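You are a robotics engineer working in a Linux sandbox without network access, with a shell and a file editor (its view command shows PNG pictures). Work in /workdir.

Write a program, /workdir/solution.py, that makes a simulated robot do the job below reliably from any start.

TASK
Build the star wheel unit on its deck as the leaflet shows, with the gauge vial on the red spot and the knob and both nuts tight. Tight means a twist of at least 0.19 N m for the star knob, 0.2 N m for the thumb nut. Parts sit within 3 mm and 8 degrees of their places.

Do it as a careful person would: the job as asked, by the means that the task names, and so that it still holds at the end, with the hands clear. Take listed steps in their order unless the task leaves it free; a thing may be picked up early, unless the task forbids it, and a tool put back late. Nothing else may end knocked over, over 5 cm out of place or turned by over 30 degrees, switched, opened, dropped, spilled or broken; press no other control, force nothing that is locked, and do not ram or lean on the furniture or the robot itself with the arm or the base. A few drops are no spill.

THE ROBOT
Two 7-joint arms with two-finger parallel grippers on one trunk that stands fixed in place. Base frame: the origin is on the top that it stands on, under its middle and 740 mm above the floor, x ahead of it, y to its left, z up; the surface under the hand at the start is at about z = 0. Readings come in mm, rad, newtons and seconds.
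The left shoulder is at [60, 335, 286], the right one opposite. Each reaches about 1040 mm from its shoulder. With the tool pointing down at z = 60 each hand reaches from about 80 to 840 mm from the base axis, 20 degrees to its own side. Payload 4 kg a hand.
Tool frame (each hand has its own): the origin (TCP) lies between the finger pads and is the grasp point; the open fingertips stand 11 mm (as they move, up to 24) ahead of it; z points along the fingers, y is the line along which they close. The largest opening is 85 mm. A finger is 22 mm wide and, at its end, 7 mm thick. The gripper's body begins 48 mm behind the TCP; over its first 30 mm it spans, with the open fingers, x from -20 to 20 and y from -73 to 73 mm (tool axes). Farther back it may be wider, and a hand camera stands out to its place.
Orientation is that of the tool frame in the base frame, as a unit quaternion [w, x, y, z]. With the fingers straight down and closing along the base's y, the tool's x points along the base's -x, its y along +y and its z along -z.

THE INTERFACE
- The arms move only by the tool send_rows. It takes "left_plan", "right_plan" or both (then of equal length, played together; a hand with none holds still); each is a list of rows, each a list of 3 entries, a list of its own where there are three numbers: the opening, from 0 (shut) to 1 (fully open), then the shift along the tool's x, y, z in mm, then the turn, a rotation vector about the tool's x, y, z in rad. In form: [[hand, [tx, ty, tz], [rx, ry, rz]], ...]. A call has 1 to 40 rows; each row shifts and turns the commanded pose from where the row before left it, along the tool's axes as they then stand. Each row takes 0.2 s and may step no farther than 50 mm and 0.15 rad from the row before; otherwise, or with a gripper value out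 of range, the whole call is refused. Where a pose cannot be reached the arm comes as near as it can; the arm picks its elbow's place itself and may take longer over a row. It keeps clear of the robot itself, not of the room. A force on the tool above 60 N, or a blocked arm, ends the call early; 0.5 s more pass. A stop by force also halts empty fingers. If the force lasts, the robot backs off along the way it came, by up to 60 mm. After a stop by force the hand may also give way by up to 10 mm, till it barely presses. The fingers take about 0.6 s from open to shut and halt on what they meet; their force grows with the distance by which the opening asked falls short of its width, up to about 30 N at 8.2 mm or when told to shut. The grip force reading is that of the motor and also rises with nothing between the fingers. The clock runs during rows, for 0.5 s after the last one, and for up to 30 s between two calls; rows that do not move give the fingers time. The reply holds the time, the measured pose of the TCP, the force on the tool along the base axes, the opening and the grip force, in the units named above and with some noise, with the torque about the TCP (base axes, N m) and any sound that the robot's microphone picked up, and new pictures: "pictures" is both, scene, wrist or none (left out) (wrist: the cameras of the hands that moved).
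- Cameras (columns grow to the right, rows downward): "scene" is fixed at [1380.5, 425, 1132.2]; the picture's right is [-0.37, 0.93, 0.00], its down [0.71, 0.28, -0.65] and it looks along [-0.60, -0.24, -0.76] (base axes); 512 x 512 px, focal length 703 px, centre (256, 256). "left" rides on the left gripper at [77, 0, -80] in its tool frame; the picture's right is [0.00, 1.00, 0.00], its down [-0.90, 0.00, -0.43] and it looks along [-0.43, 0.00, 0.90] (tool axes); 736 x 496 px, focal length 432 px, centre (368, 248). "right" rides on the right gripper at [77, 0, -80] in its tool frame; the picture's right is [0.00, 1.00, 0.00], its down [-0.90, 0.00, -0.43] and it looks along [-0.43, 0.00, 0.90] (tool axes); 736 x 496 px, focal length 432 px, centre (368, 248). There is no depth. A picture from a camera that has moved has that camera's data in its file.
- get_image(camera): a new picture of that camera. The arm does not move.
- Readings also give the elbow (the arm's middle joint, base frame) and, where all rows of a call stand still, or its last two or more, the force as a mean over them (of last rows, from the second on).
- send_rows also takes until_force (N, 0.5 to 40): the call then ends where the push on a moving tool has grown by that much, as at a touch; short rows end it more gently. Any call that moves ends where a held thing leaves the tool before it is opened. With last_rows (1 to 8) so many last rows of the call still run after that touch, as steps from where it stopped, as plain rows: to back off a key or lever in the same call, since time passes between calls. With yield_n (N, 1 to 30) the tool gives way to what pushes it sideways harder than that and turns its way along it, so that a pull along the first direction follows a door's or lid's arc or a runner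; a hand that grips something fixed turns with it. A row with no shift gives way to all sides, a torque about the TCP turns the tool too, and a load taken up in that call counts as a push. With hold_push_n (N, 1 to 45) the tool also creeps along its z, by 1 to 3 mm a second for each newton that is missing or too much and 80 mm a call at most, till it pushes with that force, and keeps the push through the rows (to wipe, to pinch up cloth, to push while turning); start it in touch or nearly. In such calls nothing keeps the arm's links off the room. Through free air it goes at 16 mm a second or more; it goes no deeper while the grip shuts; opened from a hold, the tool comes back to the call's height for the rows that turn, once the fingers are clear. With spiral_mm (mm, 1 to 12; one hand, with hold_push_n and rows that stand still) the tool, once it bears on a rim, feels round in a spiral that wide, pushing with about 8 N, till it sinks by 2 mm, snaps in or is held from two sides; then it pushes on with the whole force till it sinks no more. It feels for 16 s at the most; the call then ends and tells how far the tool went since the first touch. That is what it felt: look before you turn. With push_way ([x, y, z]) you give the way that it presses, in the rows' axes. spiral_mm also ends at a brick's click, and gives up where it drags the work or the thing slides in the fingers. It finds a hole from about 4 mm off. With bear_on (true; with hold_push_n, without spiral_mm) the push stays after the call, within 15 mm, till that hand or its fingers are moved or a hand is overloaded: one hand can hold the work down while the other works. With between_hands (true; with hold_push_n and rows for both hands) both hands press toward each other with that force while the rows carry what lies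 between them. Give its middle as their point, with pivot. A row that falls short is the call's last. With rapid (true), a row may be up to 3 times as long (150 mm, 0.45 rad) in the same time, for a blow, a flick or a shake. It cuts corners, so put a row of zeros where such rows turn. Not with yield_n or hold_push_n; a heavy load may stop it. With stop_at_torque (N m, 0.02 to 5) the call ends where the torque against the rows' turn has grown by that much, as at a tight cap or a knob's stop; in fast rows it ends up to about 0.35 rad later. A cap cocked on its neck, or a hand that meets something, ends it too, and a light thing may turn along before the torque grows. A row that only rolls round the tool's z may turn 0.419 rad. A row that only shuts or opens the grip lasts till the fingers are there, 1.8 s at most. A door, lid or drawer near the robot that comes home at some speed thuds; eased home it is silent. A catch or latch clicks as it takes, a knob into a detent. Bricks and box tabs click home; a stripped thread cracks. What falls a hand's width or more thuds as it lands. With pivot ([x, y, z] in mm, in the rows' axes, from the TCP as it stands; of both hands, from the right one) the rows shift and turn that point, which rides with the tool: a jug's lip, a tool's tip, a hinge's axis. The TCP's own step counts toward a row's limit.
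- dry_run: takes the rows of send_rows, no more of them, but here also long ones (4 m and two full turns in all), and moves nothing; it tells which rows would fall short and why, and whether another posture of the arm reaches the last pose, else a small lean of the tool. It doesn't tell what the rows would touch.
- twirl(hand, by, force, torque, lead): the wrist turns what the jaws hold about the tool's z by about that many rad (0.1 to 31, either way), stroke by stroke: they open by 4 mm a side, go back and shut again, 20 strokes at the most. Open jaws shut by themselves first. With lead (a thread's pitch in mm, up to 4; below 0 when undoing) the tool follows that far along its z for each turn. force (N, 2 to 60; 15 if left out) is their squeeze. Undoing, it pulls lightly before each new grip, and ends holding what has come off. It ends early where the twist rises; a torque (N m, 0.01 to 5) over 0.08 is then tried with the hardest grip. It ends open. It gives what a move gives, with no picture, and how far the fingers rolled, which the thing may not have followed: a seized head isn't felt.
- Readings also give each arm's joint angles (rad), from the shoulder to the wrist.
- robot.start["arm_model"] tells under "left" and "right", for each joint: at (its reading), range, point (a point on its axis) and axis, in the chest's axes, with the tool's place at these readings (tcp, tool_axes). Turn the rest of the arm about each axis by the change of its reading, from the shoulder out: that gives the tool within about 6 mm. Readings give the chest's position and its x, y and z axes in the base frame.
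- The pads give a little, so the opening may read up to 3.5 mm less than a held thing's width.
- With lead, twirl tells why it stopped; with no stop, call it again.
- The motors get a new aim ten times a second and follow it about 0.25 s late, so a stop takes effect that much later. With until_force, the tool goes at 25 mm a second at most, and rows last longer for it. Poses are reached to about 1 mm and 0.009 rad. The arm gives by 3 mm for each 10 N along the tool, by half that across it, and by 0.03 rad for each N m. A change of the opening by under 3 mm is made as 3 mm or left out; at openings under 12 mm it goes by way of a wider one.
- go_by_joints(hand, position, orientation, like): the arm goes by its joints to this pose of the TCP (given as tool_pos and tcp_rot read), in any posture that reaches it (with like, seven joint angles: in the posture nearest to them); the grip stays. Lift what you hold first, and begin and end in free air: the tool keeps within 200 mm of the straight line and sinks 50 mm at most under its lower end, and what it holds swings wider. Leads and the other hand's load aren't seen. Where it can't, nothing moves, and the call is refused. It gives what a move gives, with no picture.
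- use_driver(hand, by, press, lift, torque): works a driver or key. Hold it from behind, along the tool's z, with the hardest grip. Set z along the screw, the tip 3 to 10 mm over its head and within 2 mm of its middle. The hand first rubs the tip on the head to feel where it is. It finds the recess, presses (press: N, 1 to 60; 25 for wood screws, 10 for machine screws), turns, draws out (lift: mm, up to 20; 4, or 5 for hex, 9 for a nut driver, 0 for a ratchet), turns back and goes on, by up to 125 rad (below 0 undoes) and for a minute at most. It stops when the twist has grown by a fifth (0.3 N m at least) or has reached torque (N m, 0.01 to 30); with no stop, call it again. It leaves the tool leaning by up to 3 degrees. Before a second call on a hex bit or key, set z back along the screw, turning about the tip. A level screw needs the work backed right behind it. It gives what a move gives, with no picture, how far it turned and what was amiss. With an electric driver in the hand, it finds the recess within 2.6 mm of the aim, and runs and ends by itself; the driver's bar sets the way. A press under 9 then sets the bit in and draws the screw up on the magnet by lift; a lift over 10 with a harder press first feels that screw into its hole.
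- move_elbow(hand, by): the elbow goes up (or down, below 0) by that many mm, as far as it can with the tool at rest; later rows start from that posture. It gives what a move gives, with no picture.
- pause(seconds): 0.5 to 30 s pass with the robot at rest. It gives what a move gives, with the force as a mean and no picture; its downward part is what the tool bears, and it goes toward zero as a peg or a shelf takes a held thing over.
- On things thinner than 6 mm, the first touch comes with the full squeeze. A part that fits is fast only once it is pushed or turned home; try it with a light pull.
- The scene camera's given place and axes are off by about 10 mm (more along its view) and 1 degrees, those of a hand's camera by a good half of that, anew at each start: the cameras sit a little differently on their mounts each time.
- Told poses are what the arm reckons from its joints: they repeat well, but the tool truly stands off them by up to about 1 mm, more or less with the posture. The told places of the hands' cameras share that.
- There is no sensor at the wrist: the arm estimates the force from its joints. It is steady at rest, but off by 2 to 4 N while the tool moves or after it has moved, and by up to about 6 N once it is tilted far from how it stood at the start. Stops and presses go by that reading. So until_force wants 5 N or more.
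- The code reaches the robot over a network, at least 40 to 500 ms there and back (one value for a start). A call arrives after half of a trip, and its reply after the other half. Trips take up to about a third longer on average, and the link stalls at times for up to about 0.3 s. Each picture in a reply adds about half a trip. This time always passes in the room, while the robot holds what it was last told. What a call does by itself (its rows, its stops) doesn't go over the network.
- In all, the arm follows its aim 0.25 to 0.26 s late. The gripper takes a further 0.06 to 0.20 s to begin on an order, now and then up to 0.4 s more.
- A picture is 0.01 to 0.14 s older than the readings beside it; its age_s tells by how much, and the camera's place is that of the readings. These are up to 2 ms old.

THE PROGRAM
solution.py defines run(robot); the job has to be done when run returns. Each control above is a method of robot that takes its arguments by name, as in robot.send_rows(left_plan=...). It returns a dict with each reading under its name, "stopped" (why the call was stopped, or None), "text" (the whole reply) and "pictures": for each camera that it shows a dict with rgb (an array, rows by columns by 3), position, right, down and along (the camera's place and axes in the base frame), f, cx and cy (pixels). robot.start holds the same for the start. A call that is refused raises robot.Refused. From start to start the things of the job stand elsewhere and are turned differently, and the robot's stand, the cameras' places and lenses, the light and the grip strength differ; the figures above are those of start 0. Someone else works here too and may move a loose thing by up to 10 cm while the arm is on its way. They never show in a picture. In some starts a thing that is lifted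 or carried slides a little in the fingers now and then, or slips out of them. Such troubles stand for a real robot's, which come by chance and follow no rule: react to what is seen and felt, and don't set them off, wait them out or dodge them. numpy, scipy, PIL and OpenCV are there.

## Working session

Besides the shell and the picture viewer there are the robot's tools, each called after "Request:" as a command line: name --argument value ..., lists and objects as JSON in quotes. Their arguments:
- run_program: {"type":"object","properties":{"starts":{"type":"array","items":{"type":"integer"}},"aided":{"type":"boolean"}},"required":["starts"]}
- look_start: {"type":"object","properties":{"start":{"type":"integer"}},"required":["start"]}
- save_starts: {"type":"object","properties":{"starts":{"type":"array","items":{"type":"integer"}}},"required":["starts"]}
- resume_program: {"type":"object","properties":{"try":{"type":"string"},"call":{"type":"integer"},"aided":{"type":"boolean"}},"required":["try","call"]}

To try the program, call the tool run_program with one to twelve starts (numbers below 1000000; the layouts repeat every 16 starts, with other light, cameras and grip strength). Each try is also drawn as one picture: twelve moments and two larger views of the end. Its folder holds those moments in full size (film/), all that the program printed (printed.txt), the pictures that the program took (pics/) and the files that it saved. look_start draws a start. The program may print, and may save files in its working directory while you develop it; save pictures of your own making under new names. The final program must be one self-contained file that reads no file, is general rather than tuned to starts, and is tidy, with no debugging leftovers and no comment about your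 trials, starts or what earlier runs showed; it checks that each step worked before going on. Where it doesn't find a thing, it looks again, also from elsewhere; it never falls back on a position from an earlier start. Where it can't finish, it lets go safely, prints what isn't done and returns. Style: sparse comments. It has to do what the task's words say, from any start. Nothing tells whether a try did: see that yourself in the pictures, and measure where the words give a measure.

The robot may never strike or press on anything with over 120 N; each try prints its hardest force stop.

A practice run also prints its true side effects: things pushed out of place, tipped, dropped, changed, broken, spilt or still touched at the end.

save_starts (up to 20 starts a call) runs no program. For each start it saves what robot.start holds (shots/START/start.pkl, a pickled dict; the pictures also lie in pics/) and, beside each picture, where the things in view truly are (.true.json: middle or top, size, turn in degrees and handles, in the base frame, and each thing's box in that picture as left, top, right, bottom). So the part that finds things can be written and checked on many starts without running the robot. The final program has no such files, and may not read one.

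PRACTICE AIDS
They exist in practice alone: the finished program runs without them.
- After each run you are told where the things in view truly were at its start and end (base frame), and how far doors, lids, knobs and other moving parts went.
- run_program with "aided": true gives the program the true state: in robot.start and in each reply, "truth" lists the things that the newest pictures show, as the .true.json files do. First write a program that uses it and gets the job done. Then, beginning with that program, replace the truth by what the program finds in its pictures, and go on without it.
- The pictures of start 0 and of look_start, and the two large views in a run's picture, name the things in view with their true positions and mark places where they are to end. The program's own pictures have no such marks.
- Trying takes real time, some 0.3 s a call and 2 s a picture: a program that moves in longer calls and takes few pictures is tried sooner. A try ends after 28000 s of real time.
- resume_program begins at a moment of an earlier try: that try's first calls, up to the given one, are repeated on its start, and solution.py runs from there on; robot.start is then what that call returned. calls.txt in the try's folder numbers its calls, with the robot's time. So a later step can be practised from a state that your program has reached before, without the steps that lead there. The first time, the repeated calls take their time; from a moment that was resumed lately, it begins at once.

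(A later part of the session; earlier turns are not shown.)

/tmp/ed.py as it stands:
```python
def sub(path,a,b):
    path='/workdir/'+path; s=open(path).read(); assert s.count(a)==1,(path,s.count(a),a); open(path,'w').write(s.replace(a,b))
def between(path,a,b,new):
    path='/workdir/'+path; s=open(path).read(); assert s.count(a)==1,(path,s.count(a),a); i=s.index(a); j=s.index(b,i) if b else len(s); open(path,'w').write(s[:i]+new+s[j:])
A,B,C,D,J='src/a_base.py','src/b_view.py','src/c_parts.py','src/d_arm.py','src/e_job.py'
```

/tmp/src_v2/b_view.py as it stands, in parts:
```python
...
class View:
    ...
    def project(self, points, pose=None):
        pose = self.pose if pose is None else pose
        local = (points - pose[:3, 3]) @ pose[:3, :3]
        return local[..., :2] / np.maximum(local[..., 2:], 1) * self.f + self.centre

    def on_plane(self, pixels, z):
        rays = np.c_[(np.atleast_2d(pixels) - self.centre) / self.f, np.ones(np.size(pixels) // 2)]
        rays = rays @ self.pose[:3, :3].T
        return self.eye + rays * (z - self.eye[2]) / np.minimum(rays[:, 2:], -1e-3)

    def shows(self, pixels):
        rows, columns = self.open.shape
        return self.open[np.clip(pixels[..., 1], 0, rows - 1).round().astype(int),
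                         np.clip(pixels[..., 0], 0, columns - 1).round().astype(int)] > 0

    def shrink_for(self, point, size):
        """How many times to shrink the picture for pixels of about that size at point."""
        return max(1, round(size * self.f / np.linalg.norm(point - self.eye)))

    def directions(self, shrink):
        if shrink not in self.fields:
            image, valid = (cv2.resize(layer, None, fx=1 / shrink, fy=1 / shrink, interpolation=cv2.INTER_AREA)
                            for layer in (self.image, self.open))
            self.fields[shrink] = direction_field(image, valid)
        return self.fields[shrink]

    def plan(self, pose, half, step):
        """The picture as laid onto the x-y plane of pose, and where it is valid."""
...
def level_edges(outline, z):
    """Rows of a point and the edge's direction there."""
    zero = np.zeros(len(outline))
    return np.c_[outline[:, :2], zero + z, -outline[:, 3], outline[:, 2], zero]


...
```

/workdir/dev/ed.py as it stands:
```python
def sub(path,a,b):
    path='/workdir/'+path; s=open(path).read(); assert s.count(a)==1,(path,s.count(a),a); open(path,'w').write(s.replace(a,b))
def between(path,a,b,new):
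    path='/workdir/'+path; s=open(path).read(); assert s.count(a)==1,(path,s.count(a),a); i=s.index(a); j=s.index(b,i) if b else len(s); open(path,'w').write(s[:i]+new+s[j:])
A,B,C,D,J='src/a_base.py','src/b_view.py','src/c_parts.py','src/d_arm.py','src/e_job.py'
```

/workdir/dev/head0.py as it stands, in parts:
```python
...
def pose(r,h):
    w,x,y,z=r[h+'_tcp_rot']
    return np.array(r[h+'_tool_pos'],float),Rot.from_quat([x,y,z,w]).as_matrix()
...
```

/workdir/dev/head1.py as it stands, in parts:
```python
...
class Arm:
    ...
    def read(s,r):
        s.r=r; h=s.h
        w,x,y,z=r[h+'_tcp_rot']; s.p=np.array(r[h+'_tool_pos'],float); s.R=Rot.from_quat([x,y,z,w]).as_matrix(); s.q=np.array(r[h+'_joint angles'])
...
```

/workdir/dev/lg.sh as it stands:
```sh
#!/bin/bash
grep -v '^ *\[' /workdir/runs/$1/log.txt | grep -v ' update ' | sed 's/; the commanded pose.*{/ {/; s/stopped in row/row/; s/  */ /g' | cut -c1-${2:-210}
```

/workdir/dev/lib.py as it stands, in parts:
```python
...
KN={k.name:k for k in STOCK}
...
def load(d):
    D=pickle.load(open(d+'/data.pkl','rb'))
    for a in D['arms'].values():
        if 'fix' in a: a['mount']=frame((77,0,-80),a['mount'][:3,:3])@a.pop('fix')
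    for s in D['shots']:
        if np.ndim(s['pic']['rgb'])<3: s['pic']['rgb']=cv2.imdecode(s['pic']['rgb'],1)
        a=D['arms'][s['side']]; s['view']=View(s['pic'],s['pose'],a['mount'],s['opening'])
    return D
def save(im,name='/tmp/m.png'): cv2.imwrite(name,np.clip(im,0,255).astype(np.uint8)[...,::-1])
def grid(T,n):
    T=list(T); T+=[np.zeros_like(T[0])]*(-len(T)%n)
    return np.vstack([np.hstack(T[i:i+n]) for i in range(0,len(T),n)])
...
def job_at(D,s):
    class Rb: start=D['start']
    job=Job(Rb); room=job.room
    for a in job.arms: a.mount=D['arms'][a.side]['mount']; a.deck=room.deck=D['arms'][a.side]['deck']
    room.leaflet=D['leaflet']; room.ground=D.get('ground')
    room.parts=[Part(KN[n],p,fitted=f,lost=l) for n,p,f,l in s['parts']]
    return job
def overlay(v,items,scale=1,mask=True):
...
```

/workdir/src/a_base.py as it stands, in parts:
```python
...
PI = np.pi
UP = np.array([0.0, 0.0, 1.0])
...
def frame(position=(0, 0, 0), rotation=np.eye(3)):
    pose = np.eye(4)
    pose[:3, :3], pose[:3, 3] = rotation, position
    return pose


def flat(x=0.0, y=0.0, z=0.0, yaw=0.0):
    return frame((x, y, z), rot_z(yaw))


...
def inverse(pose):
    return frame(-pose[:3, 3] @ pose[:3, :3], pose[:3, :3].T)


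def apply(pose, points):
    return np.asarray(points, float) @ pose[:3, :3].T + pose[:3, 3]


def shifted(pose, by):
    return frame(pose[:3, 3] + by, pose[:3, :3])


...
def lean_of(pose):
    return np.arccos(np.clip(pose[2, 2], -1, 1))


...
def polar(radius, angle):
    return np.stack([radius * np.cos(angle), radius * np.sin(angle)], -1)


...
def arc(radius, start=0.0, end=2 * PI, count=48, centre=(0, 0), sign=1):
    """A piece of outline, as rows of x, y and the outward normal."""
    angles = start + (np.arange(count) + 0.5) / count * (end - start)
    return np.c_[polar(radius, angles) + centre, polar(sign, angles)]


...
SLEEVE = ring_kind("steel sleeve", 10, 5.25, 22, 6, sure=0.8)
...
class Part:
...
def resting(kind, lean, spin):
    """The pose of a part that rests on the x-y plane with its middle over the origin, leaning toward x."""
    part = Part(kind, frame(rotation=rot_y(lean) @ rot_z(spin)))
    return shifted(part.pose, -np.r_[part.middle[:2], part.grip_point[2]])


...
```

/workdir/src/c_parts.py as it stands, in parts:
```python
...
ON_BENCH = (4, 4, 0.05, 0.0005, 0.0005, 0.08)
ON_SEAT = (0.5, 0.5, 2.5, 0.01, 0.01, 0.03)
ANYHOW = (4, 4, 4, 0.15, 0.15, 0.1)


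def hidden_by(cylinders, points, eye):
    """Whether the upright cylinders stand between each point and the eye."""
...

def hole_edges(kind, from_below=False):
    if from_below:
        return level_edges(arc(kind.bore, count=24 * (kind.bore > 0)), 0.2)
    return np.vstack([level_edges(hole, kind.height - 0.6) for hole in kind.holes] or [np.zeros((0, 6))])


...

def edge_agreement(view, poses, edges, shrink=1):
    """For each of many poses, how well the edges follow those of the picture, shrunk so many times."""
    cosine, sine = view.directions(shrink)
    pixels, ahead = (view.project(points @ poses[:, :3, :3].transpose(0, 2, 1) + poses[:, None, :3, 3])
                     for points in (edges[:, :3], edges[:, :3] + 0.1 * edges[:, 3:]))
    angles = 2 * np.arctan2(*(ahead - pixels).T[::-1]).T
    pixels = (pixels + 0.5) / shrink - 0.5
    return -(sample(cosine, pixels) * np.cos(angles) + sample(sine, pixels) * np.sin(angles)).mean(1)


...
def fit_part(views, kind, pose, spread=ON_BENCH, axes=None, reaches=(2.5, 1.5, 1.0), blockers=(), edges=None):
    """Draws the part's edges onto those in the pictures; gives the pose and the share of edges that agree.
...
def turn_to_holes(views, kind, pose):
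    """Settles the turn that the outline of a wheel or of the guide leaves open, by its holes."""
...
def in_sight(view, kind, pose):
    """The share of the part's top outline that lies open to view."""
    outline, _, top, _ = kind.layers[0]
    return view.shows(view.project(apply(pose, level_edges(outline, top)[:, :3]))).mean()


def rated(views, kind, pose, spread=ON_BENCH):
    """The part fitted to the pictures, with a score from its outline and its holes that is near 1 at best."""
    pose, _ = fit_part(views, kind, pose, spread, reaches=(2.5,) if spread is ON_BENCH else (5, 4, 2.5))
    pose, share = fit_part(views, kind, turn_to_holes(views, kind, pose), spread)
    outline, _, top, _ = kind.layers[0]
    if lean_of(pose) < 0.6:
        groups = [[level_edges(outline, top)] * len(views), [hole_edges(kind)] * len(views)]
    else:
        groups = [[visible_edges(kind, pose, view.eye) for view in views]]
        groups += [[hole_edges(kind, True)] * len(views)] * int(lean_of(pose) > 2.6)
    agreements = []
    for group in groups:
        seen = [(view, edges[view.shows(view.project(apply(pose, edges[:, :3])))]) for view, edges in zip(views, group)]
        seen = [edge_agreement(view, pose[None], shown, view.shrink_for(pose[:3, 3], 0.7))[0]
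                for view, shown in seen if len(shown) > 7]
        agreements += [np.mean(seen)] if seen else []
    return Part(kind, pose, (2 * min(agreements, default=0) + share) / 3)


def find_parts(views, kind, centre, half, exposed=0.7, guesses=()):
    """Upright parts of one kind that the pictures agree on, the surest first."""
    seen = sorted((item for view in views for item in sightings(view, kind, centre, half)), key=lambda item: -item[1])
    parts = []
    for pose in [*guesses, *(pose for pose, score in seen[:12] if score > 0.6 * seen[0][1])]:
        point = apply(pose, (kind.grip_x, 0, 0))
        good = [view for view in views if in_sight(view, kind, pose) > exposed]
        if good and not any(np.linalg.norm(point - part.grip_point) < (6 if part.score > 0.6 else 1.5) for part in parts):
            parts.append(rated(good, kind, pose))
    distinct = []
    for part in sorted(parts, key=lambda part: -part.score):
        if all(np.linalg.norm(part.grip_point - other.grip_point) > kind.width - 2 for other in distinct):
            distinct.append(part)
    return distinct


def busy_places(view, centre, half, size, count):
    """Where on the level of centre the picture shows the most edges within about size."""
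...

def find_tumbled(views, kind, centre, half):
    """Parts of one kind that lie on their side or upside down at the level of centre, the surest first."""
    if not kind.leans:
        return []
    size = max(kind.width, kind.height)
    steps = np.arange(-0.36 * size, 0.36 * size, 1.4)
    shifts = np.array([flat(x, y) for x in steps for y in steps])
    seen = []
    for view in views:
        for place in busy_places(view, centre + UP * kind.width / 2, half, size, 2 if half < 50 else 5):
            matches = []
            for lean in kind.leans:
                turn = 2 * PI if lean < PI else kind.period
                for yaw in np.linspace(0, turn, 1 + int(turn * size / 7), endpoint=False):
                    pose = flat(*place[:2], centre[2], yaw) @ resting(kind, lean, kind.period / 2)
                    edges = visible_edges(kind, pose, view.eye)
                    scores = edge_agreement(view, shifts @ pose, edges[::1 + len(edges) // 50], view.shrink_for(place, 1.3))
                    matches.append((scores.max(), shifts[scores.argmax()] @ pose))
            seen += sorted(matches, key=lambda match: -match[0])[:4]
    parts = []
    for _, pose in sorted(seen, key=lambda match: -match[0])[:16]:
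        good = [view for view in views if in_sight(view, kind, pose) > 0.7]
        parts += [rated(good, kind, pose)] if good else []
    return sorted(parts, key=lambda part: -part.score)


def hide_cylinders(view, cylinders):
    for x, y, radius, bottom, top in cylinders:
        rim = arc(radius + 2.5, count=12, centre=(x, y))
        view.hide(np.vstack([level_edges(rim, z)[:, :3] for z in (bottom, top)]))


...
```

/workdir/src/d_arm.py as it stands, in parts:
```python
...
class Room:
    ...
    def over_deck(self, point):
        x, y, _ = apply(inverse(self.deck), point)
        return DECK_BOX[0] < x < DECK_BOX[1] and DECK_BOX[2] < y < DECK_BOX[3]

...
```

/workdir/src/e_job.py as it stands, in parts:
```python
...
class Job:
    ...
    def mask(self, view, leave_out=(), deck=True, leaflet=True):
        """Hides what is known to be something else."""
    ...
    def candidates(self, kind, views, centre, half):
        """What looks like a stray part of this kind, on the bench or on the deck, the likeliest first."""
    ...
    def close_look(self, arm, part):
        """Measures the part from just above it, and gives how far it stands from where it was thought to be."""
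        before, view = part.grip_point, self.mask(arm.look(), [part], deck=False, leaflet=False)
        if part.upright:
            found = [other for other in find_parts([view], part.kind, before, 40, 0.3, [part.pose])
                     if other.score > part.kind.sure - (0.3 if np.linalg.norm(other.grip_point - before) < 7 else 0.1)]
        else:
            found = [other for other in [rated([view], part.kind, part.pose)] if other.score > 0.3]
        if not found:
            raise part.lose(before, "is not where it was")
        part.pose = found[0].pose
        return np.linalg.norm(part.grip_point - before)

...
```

```bash
cd /workdir; cat > dev/t_lying.py <<'EOF'
exec(open('/workdir/dev/lib.py').read())
import collections
cases=collections.OrderedDict()
for r in sys.argv[1:]:
    D=load('/workdir/runs/'+r)
    for s in D['shots']:
        for t in s['truth'] or []:
            if t['name'] in KN and t['tilt']>20 and not s['held']:
                c=np.array(t['centre']); v=s['view']
                if c[2]<40 and v.shows(v.project(c)) and (c-v.eye)@v.pose[:3,2]>50: cases.setdefault((r,t['name'],tuple((c/12).round()),t['tilt']//10),[]).append((np.linalg.norm(c-v.eye),s,t))
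T=[]
for key,L in cases.items():
    L.sort(key=lambda x:x[0]); print(key[:2],L[0][2]['centre'],L[0][2]['tilt'],L[0][2]['yaw'],[int(x[0]) for x in L])
    for d,s,t in ([L[0],L[min(1,len(L)-1)],L[len(L)*2//3]]):
        v=s['view']; c=np.array(t['centre']); k=d/432*(4 if t['name'][0] in 'ts' and 'knob' not in t['name'] else 2); M=np.array([[k,0,0],[0,k,0]]); M[:,2]=85-k*v.project(c)
        T.append(cv2.warpAffine(np.asarray(s['pic']['rgb']),M,(170,170),flags=cv2.INTER_CUBIC))
save(grid(T,9))
EOF
python3 dev/t_lying.py 028_start68 028_start72 023_start48 023_start51; dev/lg.sh 028_start72 175 | grep  "===\|!!" | cut -c1-150
```

```text
('028_start68', 'thumb nut') [710.0, -81.0, 13.0] 180 61.0 [134, 179, 180, 181, 181, 308]
('028_start68', 'thumb nut') [350.0, 58.0, 12.0] 90 148.0 [146, 163, 163, 181, 181, 306, 307, 307, 453, 463, 468, 469, 497, 535]
('028_start68', 'star knob') [818.0, -114.0, 23.0] 90 -40.0 [266, 297, 298, 299, 428, 429, 430, 430, 444, 444, 488, 489, 536, 537, 543, 543, 557, 558]
('028_start68', 'red gauge vial') [331.0, -128.0, 15.0] 90 33.0 [243, 244, 305, 305, 306, 431, 444, 465, 490, 493, 524]
('028_start72', 'thumb nut') [486.0, -182.0, 13.0] 180 9.0 [129, 174, 175, 181, 181, 311, 311, 311]
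('028_start72', 'thumb nut') [371.0, -189.0, 12.0] 90 135.0 [139, 163, 164, 180, 181, 305, 307, 307, 313, 361, 442, 460, 481, 483, 557, 913]
('023_start48', 'steel sleeve') [652.0, -134.0, 10.0] 90 74.0 [304, 304, 304, 304, 304, 304, 305, 305, 305, 305, 305, 305, 305, 305, 305, 305, 306, 306, 306, 306, 306, 306, 306, 306, 325, 325, 326, 436, 436, 436, 436, 437, 437, 437, 437, 437, 470, 470, 470, 470, 470, 471, 471, 471, 471, 512, 513, 513, 513, 513, 513, 513, 513, 514, 544, 545, 545, 545, 545, 545, 546, 546, 546, 554, 554, 554, 555, 555, 555, 555, 555, 556, 587, 587, 588, 588, 588, 588, 588, 588, 589, 590, 591, 591, 591, 591, 591, 591, 591, 592]
('023_start51', 'thumb nut') [570.0, 116.0, 24.0] 72 107.0 [201, 294, 294, 294, 294, 295, 295, 295, 295, 296, 296, 296, 296, 296, 296, 296, 296, 296, 296, 297, 297, 297, 297, 298, 298, 305, 305, 306, 439, 439, 440, 440, 441, 441, 441, 441, 441, 448, 449, 449, 450, 450, 450, 451, 451, 451, 453, 454, 454, 454, 455, 455, 456, 456, 456, 481, 481, 481, 481, 482, 482, 482, 483, 483, 507, 507, 508, 508, 509, 509, 509, 509, 509]
 215.9 #78 === DROPPED thumb nut
 466.4 #166 travel !! the right hand found no clear way
 620.2 #224 === UPRIGHT
 667.9 #250 === DROPPED star knob
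 679.3 #253 travel !! the right hand found no clear way
 679.3 #253 seek !! the right hand found no clear way
 679.3 #253 === TROUBLE the right hand found no clear way
 685.6 #256 travel !! the right hand found no clear way
 685.6 #256 seek !! the right hand found no clear way
 685.6 #256 === TROUBLE the right hand found no clear way
 690.9 #259 travel !! the right hand found no clear way
 690.9 #259 seek !! the right hand found no clear way
 690.9 #259 === TROUBLE the right hand found no clear way
 696.1 #262 travel !! the right hand found no clear way
 696.1 #262 seek !! the right hand found no clear way
 696.1 #262 === TROUBLE the right hand found no clear way
 701.4 #265 travel !! the right hand found no clear way
 701.4 #265 seek !! the right hand found no clear way
 701.4 #265 === TROUBLE the right hand found no clear way
 706.7 #268 travel !! the right hand found no clear way
 706.7 #268 seek !! the right hand found no clear way
 712.0 #271 travel !! the right hand found no clear way
 712.0 #271 seek !! the right hand found no clear way
 717.2 #274 travel !! the right hand found no clear way
 717.2 #274 seek !! the right hand found no clear way
```

View /tmp/m.png

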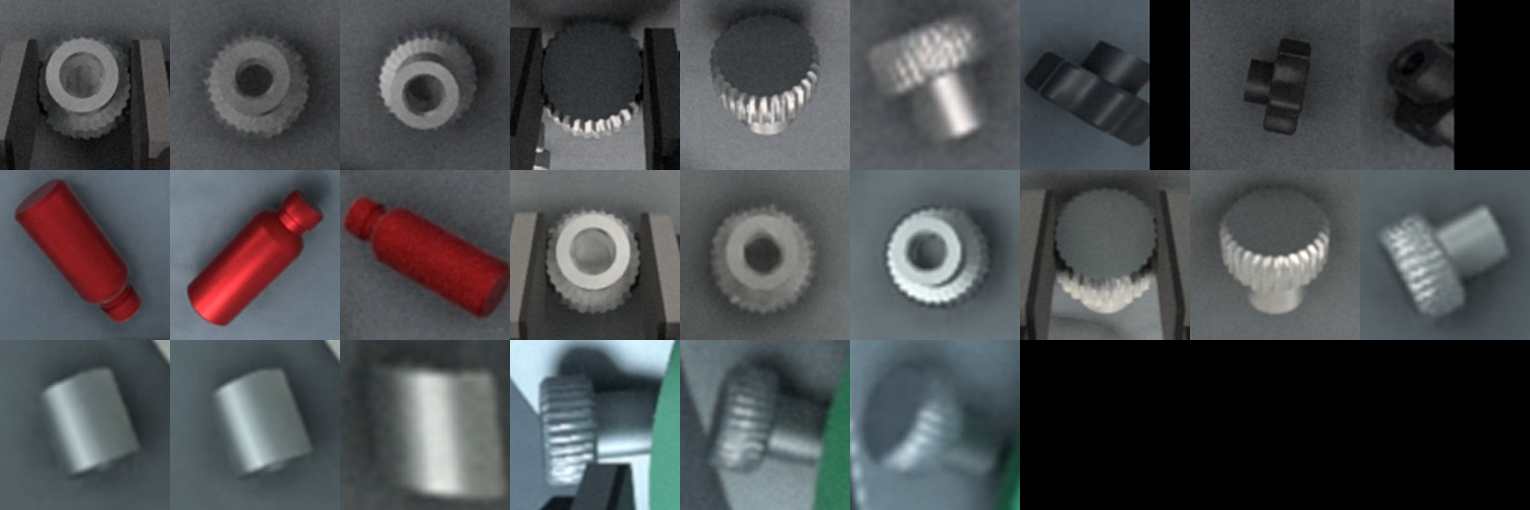

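```bash
cd /workdir; cat > /tmp/e4.py <<'EOF'
exec(open('/workdir/dev/ed.py').read())
between(C,"def hole_edges(kind, from_below=False):","def edge_agreement",'''def hole_edges(kind):
    return np.vstack([level_edges(hole, kind.height - 0.6) for hole in kind.holes] or [np.zeros((0, 6))])


def side_edges(radius, heights, eye):
    """The two lines along which a cylinder's side turns away from the eye."""
    off_axis = np.hypot(*eye[:2])
    angles = np.arctan2(eye[1], eye[0]) + np.array([-1, 1]) * np.arccos(min(1, radius / off_axis))
    return np.reshape([(*polar(radius, angle), z, 0, 0, 1) for angle in angles for z in heights if off_axis > 2 * radius], (-1, 6))


def visible_edges(kind, pose, eye):
    """The edges of a part that can be seen from eye, in the part's frame; of a tumbled part, its silhouette."""
    eye = apply(inverse(pose), eye)
    if Part(kind, pose).upright:
        rows = [hole_edges(kind)]
        for outline, bottom, top, flare in kind.layers:
            facing = ((eye[:2] - outline[:, :2]) * outline[:, 2:]).sum(1) > 0
            wide = np.c_[outline[:, :2] + flare * outline[:, 2:], outline[:, 2:]]
            rows += [level_edges(outline[facing | (eye[2] > top)], top),
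                     level_edges(wide[facing | (eye[2] < bottom)][::2], bottom)]
            radii = np.hypot(*wide[:, :2].T)
            if np.ptp(radii) < 0.01:
                rows.append(side_edges(radii[0], np.arange(bottom + 2, top - 1, 2.5), eye))
    else:
        rows = []
        for outline, bottom, top, flare in kind.layers:
            radius = np.hypot(*outline[:, :2].T).max() + flare / 2
            rim = outline[::2] if lean_of(pose) > 2.6 else arc(radius, count=int(2 * radius))
            facing = ((eye[:2] - rim[:, :2]) * rim[:, 2:]).sum(1) > 0
            rows += [level_edges(rim[facing != (eye[2] > top)], top), level_edges(rim[facing != (eye[2] < bottom)], bottom),
                     side_edges(radius + flare / 2, np.arange(bottom + 2, top - 1, 1.5), eye)]
    edges = np.vstack(rows)
    return edges[~hidden_by(np.array(kind.solids) + (0, 0, -2, 0.8, -0.8), edges[:, :3], eye)]


''')
between(C,"def rated(views, kind, pose, spread=ON_BENCH):","def find_parts(",'''def agreement(views, pose, edges, pixel=0.7):
    """The mean agreement of the edges, which are given for each view, where enough of them lie open to it."""
    seen = [(view, some[view.shows(view.project(apply(pose, some[:, :3])))]) for view, some in zip(views, edges)]
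    seen = [edge_agreement(view, pose[None], some, view.shrink_for(pose[:3, 3], pixel))[0] for view, some in seen if len(some) > 7]
    return np.mean(seen) if seen else None


def rated(views, kind, pose):
    """An upright part fitted to the pictures, with a score from its outline and its holes that is near 1 at best."""
    pose, _ = fit_part(views, kind, pose, reaches=(2.5,))
    pose, share = fit_part(views, kind, turn_to_holes(views, kind, pose))
    outline, _, top, _ = kind.layers[0]
    scores = [agreement(views, pose, [edges] * len(views)) for edges in (level_edges(outline, top), hole_edges(kind))]
    return Part(kind, pose, (2 * min((score for score in scores if score is not None), default=0) + share) / 3)


''')
between(C,"def find_tumbled(views, kind, centre, half):","def hide_cylinders(",'''def clutter_round(view, part):
    """How much of a band round the part in the picture is taken up by edges of other things."""
    shrink = view.shrink_for(part.middle, 1.0)
    strength = np.hypot(*view.directions(shrink))
    shapes = []
    for margin in (4, 10):
        shape = np.zeros(strength.shape, np.uint8)
        for _, _, radius, bottom, top in part.kind.solids:
            rims = [level_edges(arc(radius + margin, count=16), z)[:, :3] for z in (bottom - margin, top + margin)]
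            pixels = view.project(apply(part.pose, np.vstack(rims))) / shrink
            cv2.fillConvexPoly(shape, cv2.convexHull(pixels.astype(np.int32)), 1)
        shapes.append(shape)
    band = shapes[1] > shapes[0]
    return (strength[band] > 0.75).mean() if band.any() else 1.0


def rated_tumbled(views, kind, pose):
    """A tumbled part moved to where its silhouette suits the pictures best, with a score that is near 1 at best."""
    middle = flat(*Part(kind, pose).middle)
    steps = np.mgrid[-3:4, -3:4, -3:4].reshape(3, -1).T
    for size in (1.2, 0.5):
        poses = np.array([middle @ flat(x, y, 0, turn / kind.height) @ inverse(middle) @ pose for x, y, turn in steps * size])
        pose = poses[np.argmax(sum(edge_agreement(view, poses, visible_edges(kind, pose, view.eye),
                                                  view.shrink_for(middle[:3, 3], 1.0)) for view in views))]
    part = Part(kind, pose)
    part.score = agreement(views, pose, [visible_edges(kind, pose, view.eye) for view in views], 1.0) or 0
    if not part.lying:
        bore = agreement(views, pose, [level_edges(arc(kind.bore, count=24), 0)] * len(views)) or 0
        part.score = min(part.score + 0.15, bore)
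    part.score -= np.mean([clutter_round(view, part) for view in views])
    return part


def find_tumbled(views, kind, centre, half):
    """Parts of one kind that lie on their side or upside down at the level of centre, the surest first."""
    size = max(kind.width, kind.height)
    steps = np.linspace(-0.3, 0.3, 13) * size
    shifts = np.array([flat(x, y) for x in steps for y in steps])
    parts = []
    for view in views if kind.leans else ():
        for place in busy_places(view, centre + UP * kind.width / 2, half, size, 2 if half < 50 else 6):
            matches = []
            for lean in kind.leans:
                turn = 2 * PI if lean < PI else kind.period
                for yaw in np.linspace(0, turn, 1 + int(turn * 5), endpoint=False):
                    pose = flat(*place[:2], centre[2], yaw) @ resting(kind, lean, kind.period / 2)
                    edges = visible_edges(kind, pose, view.eye)
                    scores = edge_agreement(view, shifts @ pose, edges, view.shrink_for(place, size / 20))
                    matches.append((scores.max(), shifts[scores.argmax()] @ pose))
            for _, pose in sorted(matches, key=lambda match: -match[0])[:3]:
                parts.append(rated_tumbled([view], kind, pose))
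    parts.sort(key=lambda part: -part.score)
    checked = []
    for part in parts[:12]:
        good = [view for view in views if in_sight(view, kind, part.pose) > 0.7]
        checked += [rated_tumbled(good, kind, part.pose)] if good else []
    return sorted(checked, key=lambda part: -part.score)


''')
sub(C,"ANYHOW = (4, 4, 4, 0.15, 0.15, 0.1)\n","")
sub(J,"[rated([view], part.kind, part.pose)]","[rated_tumbled([view], part.kind, part.pose)]")
EOF
python3 /tmp/e4.py; cat > dev/t_tumble.py <<'EOF'
exec(open('/workdir/dev/lib.py').read())
import os
CASES=[('028_start68','thumb nut',109,116),('028_start68','thumb nut',146,164),('028_start68','thumb nut',256,266),('028_start68','star knob',288,316),('028_start68','red gauge vial',440,502),
 ('028_start72','thumb nut',78,90),('028_start72','thumb nut',110,140),('027_start67','thumb nut',426,460),('023_start48','steel sleeve',0,9999),('023_start49','thumb nut',0,9999),('023_start51','thumb nut',0,9999),('023_start62','thumb nut',0,9999)]
if not os.path.exists('/tmp/tcases.pkl'):
    out=[]; last=None
    for r,name,a,b in CASES:
        if r!=last: D=load('/workdir/runs/'+r); last=r
        S=[s for s in D['shots'] if s['tag'].startswith('seek') and a<=s['call']<=b and any(q[3] and q[0]==name for q in s['parts'])]
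        W=[s for s in S if s['tag']=='seek'][:3]; I=[s for s in S if s['tag']!='seek'][:2]
        out.append((r,name,dict(D,shots=None,trace=None),W,I))
    pickle.dump(out,open('/tmp/tcases.pkl','wb'))
T=[]
def line(P,t): return ' | '.join('%.2f%s %.0f/%.0f'%(p.score,'*%.0f'%e if (e:=np.linalg.norm(p.middle-t['centre']))<12 else ' far',np.degrees(lean_of(p.pose)),np.degrees(p.axis_heading)) for p in P)
def distinct(P):
    o=[]
    for p in P:
        if not any(np.linalg.norm(p.middle-q.middle)<12 and p.pose[:3,2]@q.pose[:3,2]>.9 for q in o): o.append(p)
    return o[:4]
for r,name,D,W,I in pickle.load(open('/tmp/tcases.pkl','rb'))[int(sys.argv[1]):int(sys.argv[2])]:
    k=KN[name]; job=job_at(D,W[0]); near=[p for p in job.room.parts if p.lost and p.kind is k][0].grip_point
    t=min([t for s in W for t in s['truth'] if t['name']==name],key=lambda t:np.linalg.norm(t['centre']-near)); print(r,name,t['centre'],t['tilt'])
    for S,c,h in [(W[:1],near,170)]+[(W,near,170)]*(len(W)>1)+[(I,np.array(t['centre']),40)]*(len(I)>0):
        t0=time.time(); P=job.candidates(k,[s['view'] for s in S],c,h); print('  ',len(S),h,'%.0fs'%(time.time()-t0),line(distinct(P),t))
        if P and (h==40 or len(S)==1):
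            v=S[0]['view']; z=np.linalg.norm(t['centre']-v.eye)/432*150/max(k.width,k.height)/1.7; im=overlay(v,[(k,P[0].pose,(255,255,0))],z); c=(v.project(np.array(t['centre']))*z).astype(int); im=cv2.copyMakeBorder(im,75,75,75,75,0); T.append(im[c[1]:c[1]+150,c[0]:c[0]+150])
T=[x for x in T if x.shape==(150,150,3)]
save(grid(T,10),'/tmp/m%s.png'%sys.argv[1])
EOF
python3 dev/t_tumble.py 0 12
```

```text
028_start68 thumb nut [710.0, -80.0, 13.0] 180
   1 170 3s 0.77*2 0/-62 | 0.75*1 180/-8 | 0.39*6 90/-39 | 0.27 far 72/-4
   2 40 2s 0.77*0 180/0 | 0.50*3 0/21 | 0.34*7 72/-74 | 0.25*2 72/47
028_start68 thumb nut [350.0, 59.0, 13.0] 90
   1 170 3s 0.55*1 90/-119 | 0.41 far 72/19 | 0.39 far 90/60 | 0.34*10 0/80
   3 170 8s 0.54 far 72/16 | 0.51*1 90/-121 | 0.35 far 72/-62 | 0.30*12 0/-77
   2 40 2s 0.37*0 90/-121 | 0.25*2 0/156 | 0.18*4 72/-23 | 0.17 far 0/-91
028_start68 thumb nut [589.0, 179.0, 13.0] 0
   1 170 3s 0.96*1 0/-126 | 0.42*5 72/115 | 0.40*8 72/162 | 0.36*8 72/-59
   2 40 2s 0.89*1 0/38 | 0.24*7 72/95 | 0.22*1 90/-137 | 0.14*11 72/-106
028_start68 star knob [818.0, -114.0, 23.0] 90
   1 170 4s 0.41*5 54/-138 | 0.40*10 54/47 | 0.35*11 54/-43 | 0.32 far 54/143
   3 170 11s 0.47*4 54/-134 | 0.40*10 54/51 | 0.31 far 54/-72 | 0.29 far 0/-93
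   2 40 0s 
028_start68 red gauge vial [331.0, -128.0, 15.0] 90
   1 170 3s 0.63*1 90/-57 | 0.45 far 90/179 | 0.43 far 90/127 | 0.39*1 90/126
   3 170 9s 0.63*1 90/-57 | 0.41 far 90/123 | 0.38 far 90/178 | 0.23 far 0/63
   2 40 3s 0.27 far 90/124 | 0.17 far 0/-30 | 0.15 far 90/-53 | 0.10 far 0/104
028_start72 thumb nut [486.0, -182.0, 13.0] 180
   1 170 3s 0.83*2 0/80 | 0.66*1 180/-2 | 0.49 far 72/-6 | 0.40*3 72/-38
   3 170 8s 0.84*2 0/73 | 0.66*1 180/7 | 0.23 far 72/-97
   2 40 2s 0.38*7 0/-20 | 0.37*1 180/-3 | 0.29*2 72/-42 | 0.22*5 72/73
028_start72 thumb nut [371.0, -189.0, 13.0] 90
   1 170 3s 0.41*12 0/-49 | 0.39*5 72/94 | 0.39 far 0/133 | 0.38 far 0/63
   3 170 8s 0.41*1 90/-136 | 0.38*10 0/-166 | 0.28*7 72/-17 | 0.26*6 72/101
   2 40 2s 0.59*10 72/53 | 0.50 far 90/17 | 0.38 far 0/-86 | 0.18 far 72/66
027_start67 thumb nut [473.0, -186.0, 13.0] 180
   1 170 3s 0.79*3 0/-47 | 0.60*1 180/10 | 0.38 far 0/-153 | 0.33*5 72/12
   2 170 5s 0.63*3 0/-49 | 0.61 far 72/-57 | 0.59*1 180/-13 | 0.38 far 0/-153
023_start48 steel sleeve [652.0, -134.0, 10.0] 90
   1 170 2s 0.80*2 90/-16 | 0.80*1 90/162 | 0.38 far 0/-66 | 0.34 far 90/90
   3 170 5s 0.80*2 90/-18 | 0.79*1 90/162 | 0.39 far 0/-91 | 0.29*6 0/-62
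023_start49 thumb nut [448.0, 105.0, 25.0] 180
   1 170 3s 0.61*3 0/23 | 0.40 far 0/-65 | 0.35 far 0/-26 | 0.24*4 72/-59
   3 170 8s 0.60*3 0/-64 | 0.40 far 0/-56 | 0.37 far 0/-72 | 0.36 far 0/-41
023_start51 thumb nut [570.0, 116.0, 24.0] 72
   1 170 3s 0.47*2 72/-66 | 0.42*1 72/56 | 0.40 far 0/-104 | 0.35*10 0/23
   3 170 8s 0.39*1 72/61 | 0.36 far 0/-2 | 0.36*2 72/-69 | 0.35 far 0/-104
023_start62 thumb nut [556.0, 44.0, 25.0] 180
   1 170 3s 0.45*10 72/-127 | 0.37 far 0/-83 | 0.34 far 0/-16 | 0.29 far 0/-47
   3 170 9s 0.68*2 180/-9 | 0.38 far 0/-93 | 0.38*10 72/-127 | 0.37 far 72/-29
```

```bash
cd /workdir; cat > /tmp/id.py <<'EOF'
STRIPS=36; CELLS=22; SAT=1.2; WIN=1.0
def surface_labels(kind, pose, eye, rays):
    """For each ray, a number for the evenly lit patch that it meets: a face, a hole or a strip of a side; else 0."""
    eye, rays = apply(inverse(pose), eye), rays @ pose[:3, :3] + 1e-9
    labels, nearest = np.zeros(rays.shape[:2], np.uint8), np.inf
    a, b = (rays[..., :2] ** 2).sum(-1), rays[..., :2] @ eye[:2]
    for i, (_, _, radius, bottom, top) in enumerate(kind.solids):
        root = np.sqrt(np.maximum(b ** 2 - a * (eye[:2] @ eye[:2] - radius ** 2), 0))
        ends = np.sort((np.array([bottom, top]) - eye[2]) / rays[..., 2:])
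        enter = np.maximum((-b - root) / a, ends[..., 0])
        hit = enter < np.minimum(np.minimum((root - b) / a, ends[..., 1]), nearest)
        x, y, z = np.moveaxis(eye + rays * enter[..., None], -1, 0)
        hole = (np.hypot(x, y) < kind.bore) & ((z < 1) | bool(kind.holes))
        strip = 2 + (np.arctan2(y, x) / (2 * PI) % 1 * STRIPS).astype(int)
        labels[hit] = (2 + i * (STRIPS + 3) + np.where(enter > ends[..., 0], strip, hole))[hit]
        nearest = np.where(hit, enter, nearest)
    return labels

def explained(view, kind, poses):
    """For poses with a common middle: the share of the picture's contrast there that each explains at its best shift, and that shift."""
    middle = Part(kind, poses[0]).middle
    size = max(kind.width, kind.height)
    step, play = size / CELLS, int(CELLS * 0.3)
    ahead = (middle - view.eye) / np.linalg.norm(middle - view.eye)
    right = np.cross(view.pose[:3, 1], ahead); right /= np.linalg.norm(right)
    plane = frame(middle, np.array([right, np.cross(ahead, right), ahead]).T)
    half = int(CELLS * 0.8)
    image, valid = view.plan(plane, (half + play + 0.5) * step, step)
    if valid[play:-play,play:-play].mean() < 0.4:
        return None
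    image = np.sqrt(image + 10)
    image = np.tanh((image - np.median(image[valid > 0], 0)) / SAT)
    data = np.dstack([image - image[valid > 0].mean(0), np.ones(valid.shape)]).astype(np.float32) * valid[..., None]
    windows = np.lib.stride_tricks.sliding_window_view(data, (2 * half + 1,) * 2, (0, 1)).reshape(-1, (2 * half + 1) ** 2)
    rays = apply(plane, np.mgrid[-half:half + 1, -half:half + 1, 0:1][[1, 0, 2], ..., 0].transpose(1, 2, 0) * step) - view.eye
    total = (data[..., :3] ** 2).sum()
    out = []
    for pose in poses:
        labels = surface_labels(kind, pose, view.eye, rays)
        labels[(labels == 0) & (cv2.dilate(labels, np.ones((5, 5))) > 0)] = 1
        sums = (windows @ (labels.reshape(-1, 1) == np.unique(labels)[1:]).astype(np.float32)).reshape(-1, 4, len(np.unique(labels)) - 1)
        sums = np.dstack([sums, data.sum((0, 1)) - sums.sum(2)])
        share = ((sums[:, :3] ** 2).sum(1) / (sums[:, 3] + 1)).sum(1) / total
        row, column = divmod(share.argmax(), 2 * play + 1)
        moved = view.on_plane(view.project(apply(plane, ((column - play) * step, (row - play) * step, 0))), Part(kind, pose).middle[2])[0]
        out.append((share.max(), *moved[:2]))
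    return np.array(out)

def identify(views, kind, place):
    poses = [flat(*place, yaw) @ resting(kind, lean, 0) for lean in (0, *kind.leans) for yaw in (np.arange(32) * PI / 16 if 0 < lean < PI else (0,))]
    res = [r for r in (explained(view, kind, poses) for view in views) if r is not None]
    if not res: return []
    res = np.mean(res, 0)
    return [Part(kind, shifted(poses[i], (*(res[i, 1:] - place[:2]), 0)), res[i, 0]) for i in np.argsort(-res[:, 0])]
EOF
cat > dev/t_id.py <<'EOF'
exec(open('/workdir/dev/lib.py').read()); exec(open('/tmp/id.py').read())
for a in sys.argv[1:]: exec(a)
SLEEVE.bore=5.25
def line(P,t):
    o=[]
    for p in P:
        if not any(p.pose[:3,2]@q.pose[:3,2]>.8 for q in o): o.append(p)
    return ' '.join('%.2f:%.0f/%.0f(%.0f)'%(p.score,np.degrees(lean_of(p.pose)),np.degrees(p.axis_heading)*p.lying,np.linalg.norm(p.middle-t['centre'])) for p in o[:3])
rng=np.random.default_rng(0)
for r,name,D,W,I in pickle.load(open('/tmp/tcases.pkl','rb')):
    k=KN[name]; job=job_at(D,W[0]); near=[p for p in job.room.parts if p.lost and p.kind is k][0].grip_point
    t=min([t for s in W for t in s['truth'] if t['name']==name],key=lambda t:np.linalg.norm(t['centre']-near))
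    c=np.array(t['centre']); od=job.room.over_deck(c); place=np.r_[c[:2]+rng.normal(0,2,2),job.room.deck[2,3]-12*(not od)]
    out=[]; t0=time.time()
    for S in [W[:1],W,I]:
        out.append('%-52s'%line(identify([job.mask(s['view'],deck=not od) for s in S],k,place),t))
    print('%-5s %3d'%(name.split()[-1],t['tilt']),' | '.join(out),'%.1f'%(time.time()-t0))
EOF
python3 dev/t_id.py; python3 dev/t_id.py SAT=4
```

```text
nut   180 0.43:72/112(5) 0.36:72/-124(8) 0.36:180/0(1)         | 0.43:72/112(5) 0.36:72/-124(8) 0.36:180/0(1)         | 0.33:72/-124(8) 0.33:72/101(6) 0.32:72/-45(4)        0.7
nut    90 0.54:72/-124(4) 0.41:72/-45(7) 0.40:72/112(8)        | 0.54:72/-124(4) 0.43:72/-34(7) 0.40:72/112(8)        | 0.42:72/-56(5) 0.39:72/-101(8) 0.36:90/-135(10)      0.5
nut     0 0.51:180/0(2) 0.48:0/0(0) 0.45:72/79(7)              | 0.51:180/0(2) 0.48:0/0(0) 0.45:72/79(7)              | 0.47:90/169(9) 0.47:0/0(1) 0.43:180/0(4)             0.4
knob   90 0.67:0/0(12) 0.66:54/-158(9) 0.66:180/0(13)          | 0.66:0/0(13) 0.65:54/-158(9) 0.65:180/0(12)          |                                                      0.3
vial   90 0.36:90/-56(10) 0.35:90/124(7) 0.23:90/-101(24)      | 0.36:90/-56(11) 0.35:90/124(7) 0.22:90/-101(20)      | 0.38:90/-56(15) 0.37:90/124(11) 0.23:90/-11(33)      0.8
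nut   180 0.49:180/0(1) 0.44:72/-169(5) 0.41:72/-124(6)        | 0.46:180/0(1) 0.44:72/-169(5) 0.40:72/-124(5)        | 0.45:72/23(5) 0.38:180/0(1) 0.36:72/-23(7)           1.3
nut    90 0.48:90/-135(2) 0.44:72/11(4) 0.43:90/45(3)          | 0.53:90/-135(1) 0.45:90/34(2) 0.42:72/-23(2)         | 0.76:90/45(12) 0.70:72/11(12) 0.65:180/0(8)          1.3
nut   180 0.37:180/0(2) 0.30:72/56(4) 0.30:72/135(5)           | 0.39:180/0(2) 0.31:72/135(4) 0.31:72/56(4)           |                                                      0.4
sleeve  90 0.55:90/169(2) 0.55:90/-11(2) 0.44:0/0(1)            | 0.54:90/169(2) 0.54:90/-11(2) 0.43:0/0(2)            |                                                      0.3
nut   180 0.34:72/-158(12) 0.29:72/-23(12) 0.29:72/34(10)      | 0.30:72/-169(11) 0.27:72/79(10) 0.26:72/34(10)       |                                                      0.6
nut    72 0.28:72/-169(9) 0.27:72/-45(9) 0.26:72/146(4)        | 0.28:72/-169(9) 0.26:72/-45(8) 0.26:72/146(3)        |                                                      0.4
nut   180                                                      | 0.44:72/23(10) 0.42:72/-113(7) 0.39:90/101(10)       |                                                      0.2
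nut   180 0.50:72/112(5) 0.47:180/0(1) 0.45:72/68(4)           | 0.50:72/112(5) 0.47:180/0(1) 0.45:72/68(4)           | 0.40:72/101(5) 0.39:180/0(0) 0.37:72/146(5)          0.5
nut    90 0.64:72/-124(3) 0.53:72/45(3) 0.50:72/124(7)         | 0.65:72/-124(4) 0.55:90/45(1) 0.51:72/79(6)          | 0.50:72/-113(4) 0.49:72/-67(5) 0.45:72/-11(6)        0.6
nut     0 0.59:180/0(2) 0.56:0/0(0) 0.55:72/-45(9)             | 0.59:180/0(2) 0.56:0/0(0) 0.55:72/-45(9)             | 0.59:0/0(1) 0.56:180/0(4) 0.55:90/158(9)             0.3
knob   90 0.71:54/-146(8) 0.71:54/23(10) 0.70:180/0(12)        | 0.71:54/-135(6) 0.70:54/34(11) 0.70:180/0(12)        |                                                      0.6
vial   90 0.58:90/-56(5) 0.57:90/124(5) 0.36:90/-101(14)       | 0.55:90/-56(6) 0.54:90/124(3) 0.34:90/-101(14)       | 0.57:90/-56(13) 0.55:90/124(8) 0.36:0/0(26)          0.3
nut   180 0.58:180/0(1) 0.52:72/-169(4) 0.48:72/-124(6)        | 0.55:180/0(1) 0.52:72/180(4) 0.49:72/-135(5)         | 0.50:180/0(1) 0.43:72/23(5) 0.39:90/-135(6)          0.5
nut    90 0.59:90/-135(2) 0.57:90/34(3) 0.52:72/0(3)           | 0.63:90/-135(1) 0.57:90/34(2) 0.51:72/0(2)           | 0.73:90/45(12) 0.69:72/0(12) 0.65:180/0(4)           0.6
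nut   180 0.40:180/0(2) 0.34:72/135(5) 0.32:72/79(4)           | 0.42:180/0(2) 0.35:72/135(4) 0.34:72/79(4)           |                                                      0.8
sleeve  90 0.73:90/169(3) 0.73:90/-11(3) 0.56:0/0(2)            | 0.72:90/169(3) 0.72:90/-11(3) 0.54:0/0(2)            |                                                      0.1
nut   180 0.34:72/-158(12) 0.30:72/-11(12) 0.29:72/79(10)      | 0.29:72/-169(11) 0.27:72/79(10) 0.25:72/34(10)       |                                                      0.5
nut    72 0.34:72/-169(9) 0.34:72/-45(10) 0.33:72/146(4)       | 0.35:72/-158(10) 0.33:72/-56(5) 0.32:72/158(6)       |                                                      0.4
nut   180                                                      | 0.51:72/23(10) 0.44:90/101(10) 0.43:72/-113(7)       |                                                      0.1
```

```bash
cd /workdir; cat > /tmp/t.py <<'EOF'
exec(open('/workdir/dev/lib.py').read()); exec(open('/tmp/id.py').read())
T=[];U=[];V=[]
for r,name,D,W,I in pickle.load(open('/tmp/tcases.pkl','rb')):
    k=KN[name]; job=job_at(D,W[0]); near=[p for p in job.room.parts if p.lost and p.kind is k][0].grip_point
    t=min([t for s in W for t in s['truth'] if t['name']==name],key=lambda t:np.linalg.norm(t['centre']-near))
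    middle=np.array(t['centre']); od=job.room.over_deck(middle)
    for L,s in ((T,W[0]),(U,W[-1]),(V,(I or W)[0])):
        view=job.mask(s['view'],deck=not od); size=max(k.width,k.height)
        ahead = (middle - view.eye) / np.linalg.norm(middle - view.eye)
        right = np.cross(view.pose[:3, 1], ahead); right /= np.linalg.norm(right)
        plane = frame(middle, np.array([right, np.cross(ahead, right), ahead]).T)
        im,va=view.plan(plane,size*1.1,size*1.1/60.5); im=(im-im.min())/np.ptp(im)*255; im[va==0]=im[va==0]*(1,.5,.5); L.append(im)
save(np.vstack([np.hstack(L) for L in (T,U,V)]))
EOF
python3 /tmp/t.py
```

```text
(no output)
```

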